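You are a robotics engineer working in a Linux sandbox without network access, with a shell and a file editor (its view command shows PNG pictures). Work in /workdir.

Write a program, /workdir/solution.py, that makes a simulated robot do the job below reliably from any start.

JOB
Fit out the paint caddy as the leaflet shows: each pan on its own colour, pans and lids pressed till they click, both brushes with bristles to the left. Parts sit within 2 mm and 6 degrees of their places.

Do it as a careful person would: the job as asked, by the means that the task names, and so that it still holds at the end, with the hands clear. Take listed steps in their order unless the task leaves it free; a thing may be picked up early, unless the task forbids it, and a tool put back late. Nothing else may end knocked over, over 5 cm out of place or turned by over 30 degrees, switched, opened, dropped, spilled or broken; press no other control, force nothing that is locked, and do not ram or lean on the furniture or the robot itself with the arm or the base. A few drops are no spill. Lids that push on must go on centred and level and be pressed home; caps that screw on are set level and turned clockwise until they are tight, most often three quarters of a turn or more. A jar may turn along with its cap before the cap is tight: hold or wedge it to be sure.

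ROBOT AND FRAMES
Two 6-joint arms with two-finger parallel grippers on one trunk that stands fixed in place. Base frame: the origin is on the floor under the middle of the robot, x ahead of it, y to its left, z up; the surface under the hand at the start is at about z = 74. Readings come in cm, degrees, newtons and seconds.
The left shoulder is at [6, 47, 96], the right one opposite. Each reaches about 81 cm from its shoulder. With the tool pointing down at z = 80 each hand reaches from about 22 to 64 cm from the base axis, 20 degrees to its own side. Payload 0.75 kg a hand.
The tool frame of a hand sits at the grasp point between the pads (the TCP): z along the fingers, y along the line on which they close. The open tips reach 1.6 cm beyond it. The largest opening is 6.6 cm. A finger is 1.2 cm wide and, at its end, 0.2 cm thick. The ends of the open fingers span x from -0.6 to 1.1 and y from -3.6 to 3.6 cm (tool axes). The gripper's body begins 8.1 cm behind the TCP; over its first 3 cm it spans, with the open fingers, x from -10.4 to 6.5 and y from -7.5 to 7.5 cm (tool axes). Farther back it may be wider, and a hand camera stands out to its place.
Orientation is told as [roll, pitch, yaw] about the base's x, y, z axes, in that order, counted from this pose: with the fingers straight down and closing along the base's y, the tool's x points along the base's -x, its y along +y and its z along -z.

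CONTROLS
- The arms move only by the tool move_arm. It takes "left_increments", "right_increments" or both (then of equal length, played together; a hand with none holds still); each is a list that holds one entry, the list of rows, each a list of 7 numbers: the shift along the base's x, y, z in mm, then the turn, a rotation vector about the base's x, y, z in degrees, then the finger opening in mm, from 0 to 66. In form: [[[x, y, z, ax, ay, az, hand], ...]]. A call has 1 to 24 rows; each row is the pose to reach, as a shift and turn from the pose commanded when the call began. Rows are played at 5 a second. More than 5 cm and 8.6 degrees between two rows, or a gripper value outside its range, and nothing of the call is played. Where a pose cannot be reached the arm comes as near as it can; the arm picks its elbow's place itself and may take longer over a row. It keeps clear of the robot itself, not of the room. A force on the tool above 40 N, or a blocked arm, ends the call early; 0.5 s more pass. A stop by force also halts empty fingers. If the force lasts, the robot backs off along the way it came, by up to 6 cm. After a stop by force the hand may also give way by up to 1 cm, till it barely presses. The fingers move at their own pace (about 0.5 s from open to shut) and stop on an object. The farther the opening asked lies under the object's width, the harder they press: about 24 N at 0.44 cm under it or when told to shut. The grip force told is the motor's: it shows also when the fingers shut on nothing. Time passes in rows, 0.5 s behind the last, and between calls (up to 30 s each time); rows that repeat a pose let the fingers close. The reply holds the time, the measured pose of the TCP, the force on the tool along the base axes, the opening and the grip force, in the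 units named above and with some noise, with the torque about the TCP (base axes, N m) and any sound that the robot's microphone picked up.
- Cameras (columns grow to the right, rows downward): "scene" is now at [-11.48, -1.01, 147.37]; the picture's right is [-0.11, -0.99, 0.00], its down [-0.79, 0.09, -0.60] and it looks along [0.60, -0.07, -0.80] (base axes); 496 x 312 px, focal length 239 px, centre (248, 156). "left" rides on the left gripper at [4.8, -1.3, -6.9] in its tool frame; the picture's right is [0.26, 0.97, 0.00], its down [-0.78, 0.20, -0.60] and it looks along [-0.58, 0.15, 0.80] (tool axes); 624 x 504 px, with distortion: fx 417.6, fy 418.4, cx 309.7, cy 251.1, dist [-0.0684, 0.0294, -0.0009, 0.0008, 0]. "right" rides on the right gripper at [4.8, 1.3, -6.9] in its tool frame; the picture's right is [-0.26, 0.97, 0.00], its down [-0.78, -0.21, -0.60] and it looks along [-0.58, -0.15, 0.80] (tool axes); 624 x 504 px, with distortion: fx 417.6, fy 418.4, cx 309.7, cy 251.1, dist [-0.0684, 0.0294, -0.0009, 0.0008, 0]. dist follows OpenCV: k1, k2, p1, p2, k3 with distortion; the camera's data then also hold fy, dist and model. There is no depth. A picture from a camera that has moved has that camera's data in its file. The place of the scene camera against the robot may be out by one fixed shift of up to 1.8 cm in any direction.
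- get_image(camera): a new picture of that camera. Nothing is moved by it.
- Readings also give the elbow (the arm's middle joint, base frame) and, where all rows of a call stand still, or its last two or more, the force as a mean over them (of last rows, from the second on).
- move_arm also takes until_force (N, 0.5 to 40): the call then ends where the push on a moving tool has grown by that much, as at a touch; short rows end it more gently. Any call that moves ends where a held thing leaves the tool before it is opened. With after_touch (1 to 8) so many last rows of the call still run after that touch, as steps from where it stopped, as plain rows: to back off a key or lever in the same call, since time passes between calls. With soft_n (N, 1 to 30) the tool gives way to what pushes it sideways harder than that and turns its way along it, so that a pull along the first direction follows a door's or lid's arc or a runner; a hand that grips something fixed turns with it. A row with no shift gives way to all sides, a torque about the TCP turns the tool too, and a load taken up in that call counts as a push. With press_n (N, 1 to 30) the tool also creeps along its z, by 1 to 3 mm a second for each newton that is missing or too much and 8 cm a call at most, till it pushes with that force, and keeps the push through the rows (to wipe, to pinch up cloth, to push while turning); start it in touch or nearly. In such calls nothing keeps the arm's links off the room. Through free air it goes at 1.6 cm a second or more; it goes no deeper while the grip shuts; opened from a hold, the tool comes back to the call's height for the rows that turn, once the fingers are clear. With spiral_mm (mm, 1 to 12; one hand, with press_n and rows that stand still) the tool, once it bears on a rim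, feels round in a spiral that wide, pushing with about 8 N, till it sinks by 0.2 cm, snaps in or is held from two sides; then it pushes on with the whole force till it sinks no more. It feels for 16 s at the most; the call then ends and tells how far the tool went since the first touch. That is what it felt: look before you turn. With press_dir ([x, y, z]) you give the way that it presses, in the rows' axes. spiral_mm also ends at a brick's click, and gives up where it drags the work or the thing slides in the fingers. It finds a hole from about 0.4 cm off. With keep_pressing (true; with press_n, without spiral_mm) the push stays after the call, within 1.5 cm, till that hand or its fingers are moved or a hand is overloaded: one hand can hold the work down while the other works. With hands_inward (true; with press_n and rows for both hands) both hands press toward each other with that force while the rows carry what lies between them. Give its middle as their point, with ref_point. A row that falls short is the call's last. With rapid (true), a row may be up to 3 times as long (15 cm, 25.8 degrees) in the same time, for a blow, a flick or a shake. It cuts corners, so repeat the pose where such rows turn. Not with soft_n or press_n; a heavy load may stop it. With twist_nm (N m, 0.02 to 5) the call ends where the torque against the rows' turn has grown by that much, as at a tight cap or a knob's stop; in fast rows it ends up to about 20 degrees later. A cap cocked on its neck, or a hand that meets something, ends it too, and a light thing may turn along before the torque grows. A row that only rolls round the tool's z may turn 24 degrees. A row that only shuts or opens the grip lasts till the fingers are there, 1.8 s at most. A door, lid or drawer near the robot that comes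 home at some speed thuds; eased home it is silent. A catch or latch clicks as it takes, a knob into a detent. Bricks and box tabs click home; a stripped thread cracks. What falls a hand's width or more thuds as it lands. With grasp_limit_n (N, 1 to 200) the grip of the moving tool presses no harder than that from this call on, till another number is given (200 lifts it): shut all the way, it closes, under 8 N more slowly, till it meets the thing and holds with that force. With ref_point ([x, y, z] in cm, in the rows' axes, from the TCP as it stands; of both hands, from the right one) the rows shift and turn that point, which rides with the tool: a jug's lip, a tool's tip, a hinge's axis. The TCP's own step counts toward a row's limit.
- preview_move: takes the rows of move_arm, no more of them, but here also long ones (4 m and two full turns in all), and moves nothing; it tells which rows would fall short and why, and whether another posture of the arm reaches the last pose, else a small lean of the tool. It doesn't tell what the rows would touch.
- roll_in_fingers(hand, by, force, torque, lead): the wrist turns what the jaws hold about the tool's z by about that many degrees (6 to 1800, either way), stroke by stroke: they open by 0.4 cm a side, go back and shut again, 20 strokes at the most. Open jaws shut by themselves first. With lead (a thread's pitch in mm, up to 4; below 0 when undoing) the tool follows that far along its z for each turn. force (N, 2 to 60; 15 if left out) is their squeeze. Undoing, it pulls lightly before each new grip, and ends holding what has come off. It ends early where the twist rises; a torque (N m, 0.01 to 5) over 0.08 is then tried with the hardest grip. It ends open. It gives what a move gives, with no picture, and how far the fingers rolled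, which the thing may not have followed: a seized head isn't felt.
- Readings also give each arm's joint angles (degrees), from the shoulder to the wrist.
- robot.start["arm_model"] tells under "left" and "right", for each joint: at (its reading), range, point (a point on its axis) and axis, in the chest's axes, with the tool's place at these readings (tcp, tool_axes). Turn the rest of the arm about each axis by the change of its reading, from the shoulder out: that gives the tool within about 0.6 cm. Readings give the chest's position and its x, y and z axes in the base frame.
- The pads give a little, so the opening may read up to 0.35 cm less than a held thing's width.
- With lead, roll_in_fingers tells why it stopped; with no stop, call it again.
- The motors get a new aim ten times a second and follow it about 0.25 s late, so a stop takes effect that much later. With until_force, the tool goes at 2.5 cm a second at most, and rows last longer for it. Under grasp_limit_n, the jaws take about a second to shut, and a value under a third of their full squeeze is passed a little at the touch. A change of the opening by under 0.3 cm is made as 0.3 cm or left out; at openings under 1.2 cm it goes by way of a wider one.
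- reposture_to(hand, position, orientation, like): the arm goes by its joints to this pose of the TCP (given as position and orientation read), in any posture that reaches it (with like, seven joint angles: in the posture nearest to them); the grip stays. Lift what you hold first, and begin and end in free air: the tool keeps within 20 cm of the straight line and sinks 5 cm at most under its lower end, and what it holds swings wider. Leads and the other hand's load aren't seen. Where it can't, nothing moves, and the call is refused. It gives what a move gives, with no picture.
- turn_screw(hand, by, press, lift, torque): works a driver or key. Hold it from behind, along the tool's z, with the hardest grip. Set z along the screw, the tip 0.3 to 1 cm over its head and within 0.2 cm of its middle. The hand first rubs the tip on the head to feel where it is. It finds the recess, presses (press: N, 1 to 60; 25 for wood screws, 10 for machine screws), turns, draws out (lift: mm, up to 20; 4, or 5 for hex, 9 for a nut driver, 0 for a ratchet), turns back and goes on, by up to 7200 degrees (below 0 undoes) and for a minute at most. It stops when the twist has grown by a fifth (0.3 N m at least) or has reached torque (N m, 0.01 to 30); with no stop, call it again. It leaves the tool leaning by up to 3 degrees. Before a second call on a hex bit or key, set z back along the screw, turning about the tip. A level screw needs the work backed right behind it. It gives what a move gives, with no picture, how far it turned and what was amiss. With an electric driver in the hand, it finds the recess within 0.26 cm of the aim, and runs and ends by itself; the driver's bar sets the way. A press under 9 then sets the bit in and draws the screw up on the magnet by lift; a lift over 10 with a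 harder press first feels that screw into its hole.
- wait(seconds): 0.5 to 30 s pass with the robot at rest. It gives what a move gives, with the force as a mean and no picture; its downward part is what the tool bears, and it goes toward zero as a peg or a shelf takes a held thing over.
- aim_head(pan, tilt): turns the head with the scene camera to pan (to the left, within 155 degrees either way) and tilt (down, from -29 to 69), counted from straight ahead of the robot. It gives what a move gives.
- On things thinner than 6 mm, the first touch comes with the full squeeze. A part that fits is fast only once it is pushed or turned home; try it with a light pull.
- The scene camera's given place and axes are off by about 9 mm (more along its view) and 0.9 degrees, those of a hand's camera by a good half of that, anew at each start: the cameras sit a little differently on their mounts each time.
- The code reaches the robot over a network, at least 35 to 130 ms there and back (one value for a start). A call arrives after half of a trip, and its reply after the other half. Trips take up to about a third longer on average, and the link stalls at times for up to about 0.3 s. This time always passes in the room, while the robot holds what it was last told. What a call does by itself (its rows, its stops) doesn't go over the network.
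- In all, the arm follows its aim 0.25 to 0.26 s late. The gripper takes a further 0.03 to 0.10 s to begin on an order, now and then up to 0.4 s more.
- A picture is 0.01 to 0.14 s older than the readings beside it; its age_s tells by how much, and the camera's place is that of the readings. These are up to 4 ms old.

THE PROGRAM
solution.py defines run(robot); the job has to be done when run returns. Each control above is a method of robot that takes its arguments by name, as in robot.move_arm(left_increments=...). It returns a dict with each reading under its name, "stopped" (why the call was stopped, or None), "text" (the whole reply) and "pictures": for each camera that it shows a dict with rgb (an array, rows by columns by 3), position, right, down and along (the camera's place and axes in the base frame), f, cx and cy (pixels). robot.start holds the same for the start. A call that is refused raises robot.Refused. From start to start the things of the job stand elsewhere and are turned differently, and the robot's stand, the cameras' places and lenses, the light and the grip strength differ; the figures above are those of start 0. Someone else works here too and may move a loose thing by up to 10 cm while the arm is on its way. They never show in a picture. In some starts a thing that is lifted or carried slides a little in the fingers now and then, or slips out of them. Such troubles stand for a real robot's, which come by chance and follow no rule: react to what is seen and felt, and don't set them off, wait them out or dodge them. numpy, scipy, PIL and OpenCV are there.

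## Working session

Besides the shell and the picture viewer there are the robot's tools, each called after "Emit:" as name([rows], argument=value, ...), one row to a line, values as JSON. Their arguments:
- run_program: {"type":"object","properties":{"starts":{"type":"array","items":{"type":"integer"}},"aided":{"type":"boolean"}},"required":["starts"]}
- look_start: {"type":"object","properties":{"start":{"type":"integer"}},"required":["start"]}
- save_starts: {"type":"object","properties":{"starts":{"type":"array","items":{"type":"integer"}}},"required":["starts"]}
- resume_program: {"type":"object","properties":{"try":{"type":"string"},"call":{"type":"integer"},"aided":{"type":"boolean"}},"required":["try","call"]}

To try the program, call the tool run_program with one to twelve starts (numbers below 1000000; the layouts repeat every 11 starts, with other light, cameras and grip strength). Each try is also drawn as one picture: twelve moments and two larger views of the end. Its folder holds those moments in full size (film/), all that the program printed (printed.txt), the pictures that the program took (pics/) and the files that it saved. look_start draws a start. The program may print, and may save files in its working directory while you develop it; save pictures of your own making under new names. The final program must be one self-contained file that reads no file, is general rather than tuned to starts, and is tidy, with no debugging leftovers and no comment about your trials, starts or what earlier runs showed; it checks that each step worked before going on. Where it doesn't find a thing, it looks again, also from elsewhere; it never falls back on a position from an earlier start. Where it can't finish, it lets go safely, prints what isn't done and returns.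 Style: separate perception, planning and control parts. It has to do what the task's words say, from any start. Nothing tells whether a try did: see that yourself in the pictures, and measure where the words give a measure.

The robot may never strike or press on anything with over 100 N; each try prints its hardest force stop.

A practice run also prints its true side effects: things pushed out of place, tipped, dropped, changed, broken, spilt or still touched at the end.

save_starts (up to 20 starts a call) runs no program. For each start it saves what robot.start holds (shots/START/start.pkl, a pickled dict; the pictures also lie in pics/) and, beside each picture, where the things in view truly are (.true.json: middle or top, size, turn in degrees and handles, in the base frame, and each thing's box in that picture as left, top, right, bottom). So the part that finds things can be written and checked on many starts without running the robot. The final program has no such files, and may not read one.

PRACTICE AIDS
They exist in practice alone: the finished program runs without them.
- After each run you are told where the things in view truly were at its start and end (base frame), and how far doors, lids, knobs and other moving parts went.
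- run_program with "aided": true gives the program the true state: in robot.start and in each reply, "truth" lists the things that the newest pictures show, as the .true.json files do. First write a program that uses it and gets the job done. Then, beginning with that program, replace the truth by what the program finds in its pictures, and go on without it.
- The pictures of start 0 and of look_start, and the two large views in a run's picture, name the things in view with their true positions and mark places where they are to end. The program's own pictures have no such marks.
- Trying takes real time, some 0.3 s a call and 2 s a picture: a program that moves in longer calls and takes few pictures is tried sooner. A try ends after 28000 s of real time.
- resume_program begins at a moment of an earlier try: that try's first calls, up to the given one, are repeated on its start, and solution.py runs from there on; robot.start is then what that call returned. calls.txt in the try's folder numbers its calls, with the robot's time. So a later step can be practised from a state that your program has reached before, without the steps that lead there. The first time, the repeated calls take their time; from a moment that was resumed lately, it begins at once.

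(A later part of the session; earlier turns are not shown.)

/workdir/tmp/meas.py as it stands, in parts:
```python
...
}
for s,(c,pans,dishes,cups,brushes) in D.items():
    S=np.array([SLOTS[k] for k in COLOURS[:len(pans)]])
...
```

View /workdir/tmp/a.png

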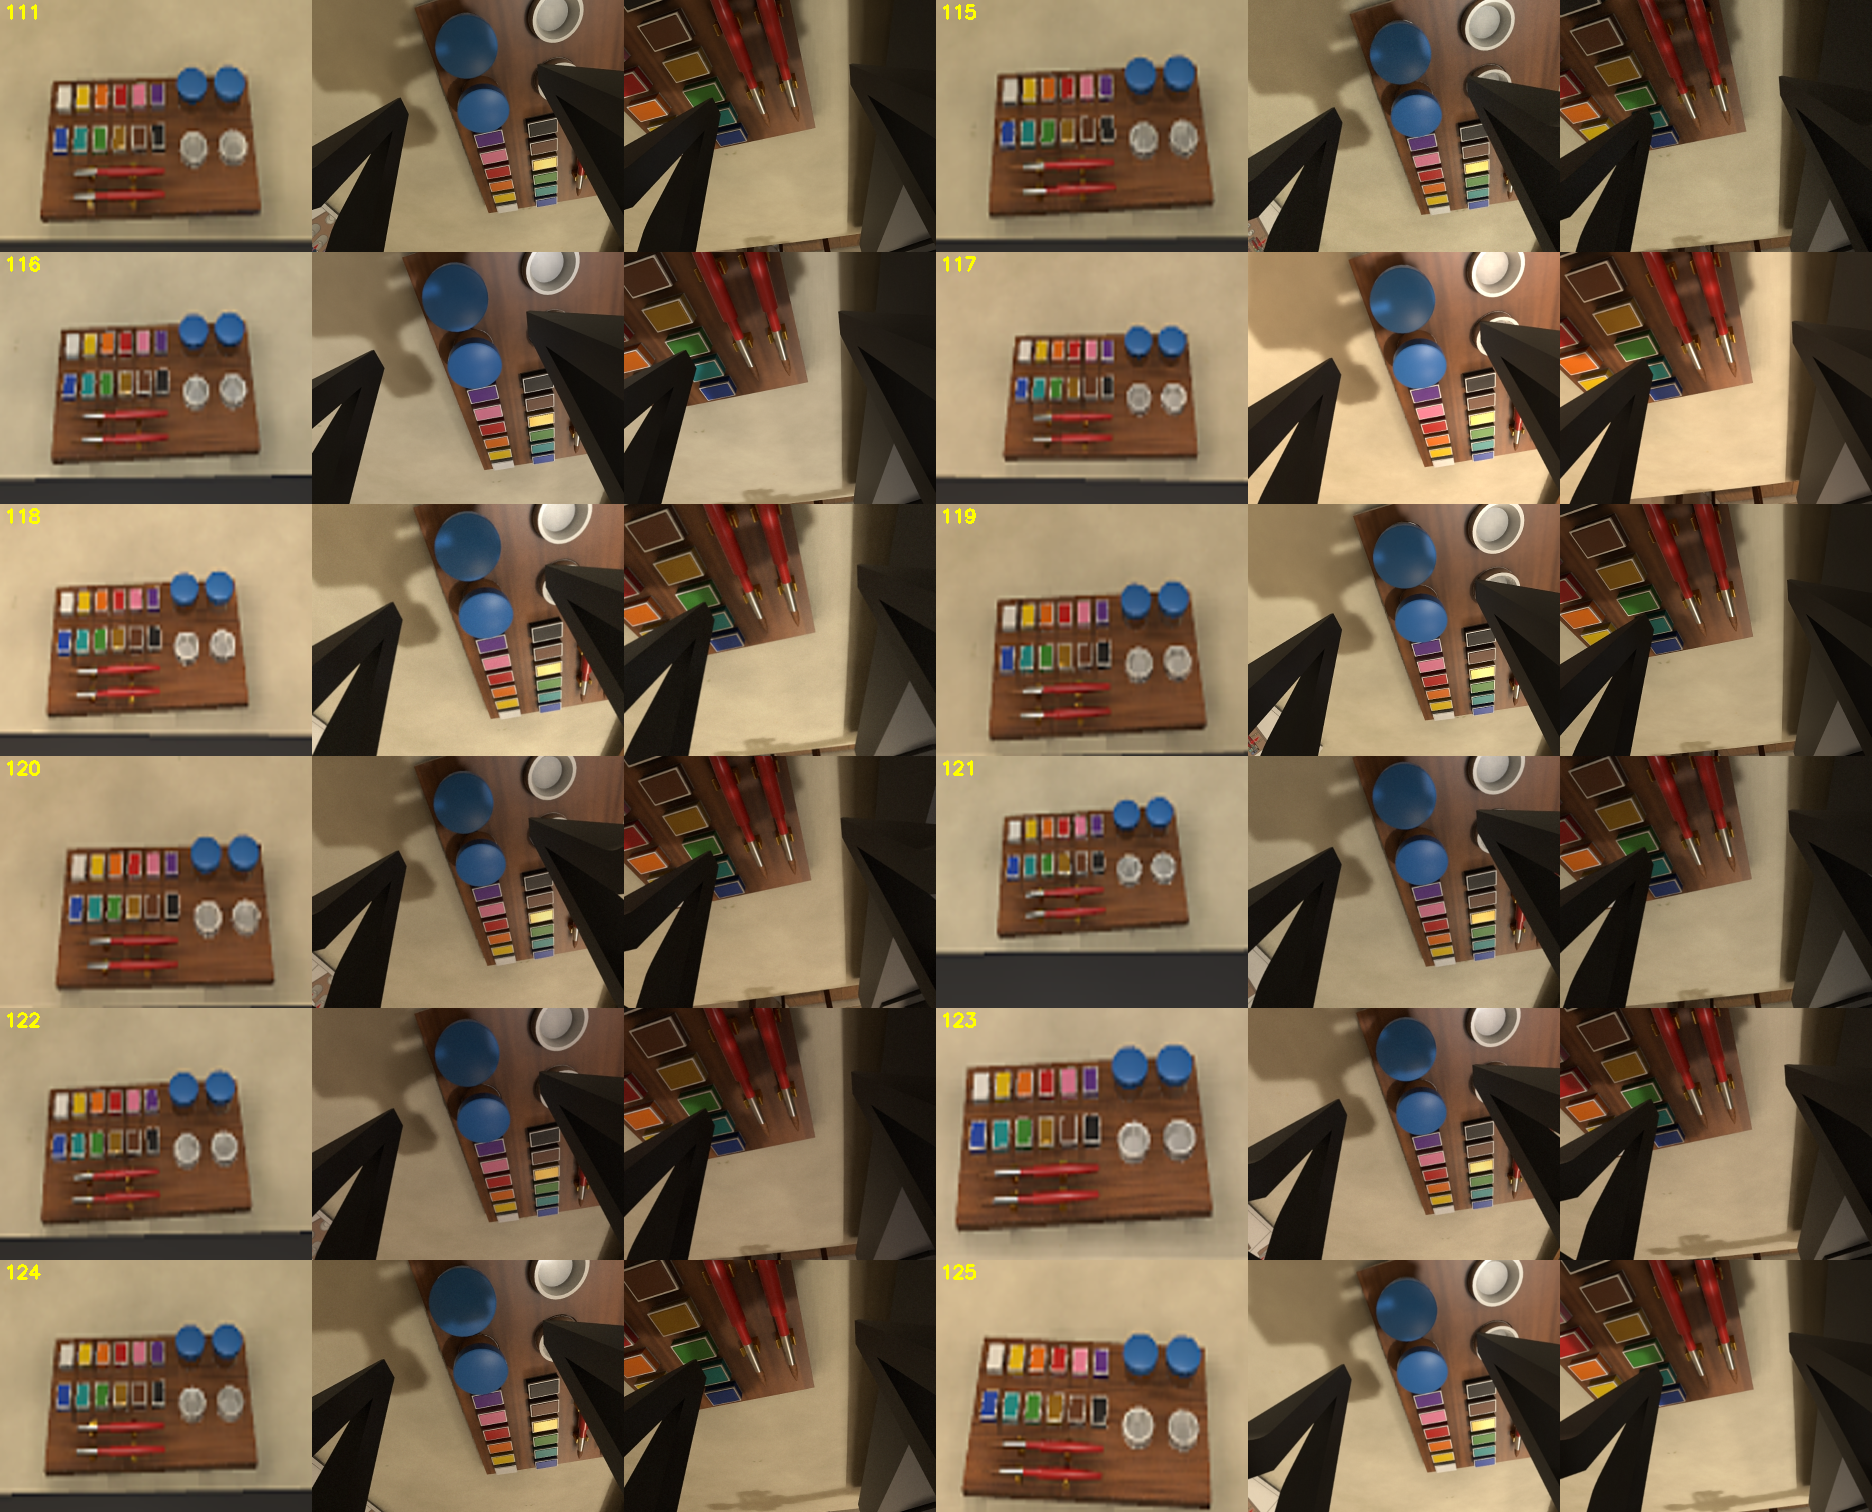

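```bash
cd /workdir && python3 - <<'EOF'
s=open('tmp/meas.py').read()
a=s.index('D={'); b=s.index('for s,(c')
D='''D={
111:((33.8,2.5,-88),[(39.4,16.0),(39.5,13.1),(39.5,10.2),(39.6,7.3),(39.7,4.4),(39.8,1.5),(33.4,15.8),(33.5,12.9),(33.5,10.0),(33.6,7.1),(33.7,4.2)],[(32.3,-3.9),(32.5,-9.7)],[],[(29.0,7.8),(26.0,7.8)]),
115:((34.2,2.4,-88),[(39.7,15.9),(39.8,13.0),(39.9,10.1),(40.0,7.2),(40.1,4.3),(40.2,1.4),(33.7,15.7),(33.8,12.8),(33.9,9.9),(34.0,7.0)],[(32.8,-4.0),(33.0,-9.8)],[(40.4,-9.5)],[(29.4,7.7),(26.4,7.5)]),
116:((33.3,3.0,-88),[(38.9,16.4),(39.0,13.5),(39.0,10.6),(39.1,7.7),(39.2,4.8),(39.3,1.9),(32.9,16.3),(33.0,13.4),(33.0,10.5),(33.1,7.6),(33.2,4.7)],[(31.9,-9.2),(31.7,-3.5)],[],[(28.6,8.3),(25.4,8.3)]),
117:((33.6,2.2,-89),[(39.3,15.7),(39.4,12.8),(39.4,9.9),(39.5,7.0),(39.5,4.1),(39.6,1.2),(33.3,15.5),(33.4,12.6),(33.4,9.7),(33.5,6.8)],[(32.0,-4.2),(32.1,-10.0)],[(39.5,-4.1)],[(28.9,7.7),(25.9,7.6)]),
118:((33.8,3.1,-87),[(39.1,16.7),(39.2,13.8),(39.4,10.9),(39.5,8.0),(39.7,5.1),(39.8,2.2),(33.1,16.4),(33.2,13.5),(33.4,10.6)],[(32.7,-9.2),(32.4,-3.4)],[(40.2,-8.8),(39.8,-3.0)],[(29.0,8.4),(25.8,8.3)]),
119:((33.4,2.3,-88),[(39.0,15.8),(39.0,12.9),(39.1,10.0),(39.2,7.1),(39.3,4.2),(39.4,1.3),(33.0,15.6),(33.0,12.7),(33.1,9.8),(33.2,6.9),(33.3,4.0)],[(31.9,-4.2),(32.1,-9.9)],[],[(28.7,7.7),(25.6,7.6)]),
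120:((33.4,2.3,-89),[(39.2,15.7),(39.2,12.8),(39.2,9.9),(39.3,7.0),(39.3,4.1),(39.3,1.2),(33.2,15.6),(33.2,12.7),(33.2,9.8),(33.3,6.9),(33.3,4.0)],[(31.7,-4.2),(31.7,-9.8)],[],[(28.6,7.7),(25.6,7.8)]),
121:((34.1,2.8,-87),[(39.3,16.4),(39.5,13.5),(39.6,10.6),(39.8,7.7),(39.9,4.8),(40.1,1.9),(33.4,16.1),(33.5,13.2),(33.7,10.3),(33.8,7.4),(34.0,4.5)],[(32.7,-3.7),(33.0,-9.4)],[],[(29.1,8.1),(26.2,7.8)]),
122:((33.2,2.7,-88),[(38.7,16.2),(38.8,13.3),(38.9,10.4),(39.0,7.5),(39.1,4.6),(39.2,1.7),(32.7,16.0),(32.8,13.1),(32.9,10.2),(33.0,7.3),(33.1,4.4)],[(31.8,-3.8),(32.0,-9.5)],[],[(28.4,8.1),(25.4,7.9)]),
123:((35.1,2.7,-88),[(40.4,16.3),(40.5,13.4),(40.7,10.5),(40.8,7.6),(40.9,4.7),(41.0,1.8),(34.4,16.0),(34.6,13.1),(34.7,10.2)],[(33.6,-3.8),(33.8,-9.6)],[(41.1,-3.5),(41.3,-9.3)],[(30.1,8.0),(27.2,8.0)]),
124:((33.5,2.6,-89),[(39.2,16.0),(39.2,13.1),(39.3,10.2),(39.4,7.3),(39.4,4.4),(39.5,1.5),(33.2,15.9),(33.2,13.0),(33.3,10.1),(33.4,7.2),(33.4,4.3)],[(32.1,-9.7),(31.9,-3.8)],[],[(28.8,8.0),(25.7,7.9)]),
125:((33.2,2.3,-92),[(39.6,15.4),(39.5,12.5),(39.4,9.6),(39.3,6.7),(39.2,3.8),(39.1,.9),(33.6,15.6),(33.5,12.7),(33.4,9.8)],[(31.1,-9.9),(31.3,-4.0)],[(38.8,-4.4),(38.6,-10.1)],[(28.8,8.0),(25.8,8.1)]),
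}
'''
open('tmp/meas38.py','w').write(s[:a]+D+s[b:])
EOF
python3 tmp/meas38.py; head -5 runs/038_start120/calls.txt | cut -c1-300; for s in 120 122 125; do echo == $s; grep -n -i "stop\|left the" runs/038_start$s/calls.txt | cut -c1-260; done
```

```text
111 pans 0.04 dish [0.07, 0.11] cup [] brush [ 0.09 -0.    0.   -0.  ]
115 pans 0.01 dish [0.14, 0.14] cup [0.1] brush [0.04 0.03 0.14 0.02]
116 pans 0.05 dish [0.1, 0.05] cup [] brush [ 0.07  0.1  -0.   -0.1 ]
117 pans 0.05 dish [0.04, 0.07] cup [0.08] brush [-0.07  0.03 -0.04  0.03]
118 pans 0.04 dish [0.05, 0.04] cup [0.04, 0.07] brush [-0.02  0.11 -0.08 -0.09]
119 pans 0.06 dish [0.08, 0.09] cup [] brush [-0.03  0.12 -0.02  0.01]
120 pans 0.04 dish [0.09, 0.13] cup [] brush [ 0.06 -0.06 -0.08 -0.06]
121 pans 0.05 dish [0.04, 0.07] cup [] brush [-0.04 -0.06  0.11  0.03]
122 pans 0.01 dish [0.13, 0.14] cup [] brush [-0.06  0.03  0.04  0.02]
123 pans 0.06 dish [0.05, 0.09] cup [0.09, 0.12] brush [ 0.01 -0.07 -0.12  0.03]
124 pans 0.05 dish [0.12, 0.05] cup [] brush [ 0.    0.06  0.04 -0.04]
125 pans 0.01 dish [0.1, 0.08] cup [0.13, 0.07] brush [-0.04  0.06 -0.04  0.06]
1 2.6 s move_arm
2 5.6 s move_arm
3 6.8 s aim_head
4 6.9 s get_image
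5 8.4 s move_arm
== 120
== 122
== 125
```

```bash
cd /workdir && cat > tmp/allpics.py <<'EOF'
import sys,glob,cv2,numpy as np
d=f'/workdir/runs/{sys.argv[1]}'; lo,hi=int(sys.argv[3]),int(sys.argv[4]); W=int(sys.argv[5]) if len(sys.argv)>5 else 156
pics=sorted(glob.glob(d+'/pics/*.png'),key=lambda p:int(p.split('/')[-1].split('_')[0]))[lo:hi]
T=[]
for p in pics:
    t=cv2.resize(cv2.imread(p),(W,int(W*.808)),interpolation=cv2.INTER_AREA); cv2.putText(t,p.split('/')[-1][:5],(2,12),0,.45,(0,255,255),1); T.append(t)
n=1872//W
while len(T)%n: T.append(T[0]*0)
cv2.imwrite(sys.argv[2],np.vstack([np.hstack(T[i:i+n]) for i in range(0,len(T),n)])); print(len(pics))
EOF
python3 tmp/allpics.py 038_start120 tmp/a.png 0 200; python3 tmp/allpics.py 038_start125 tmp/b.png 0 200
```

```text
117
113
```

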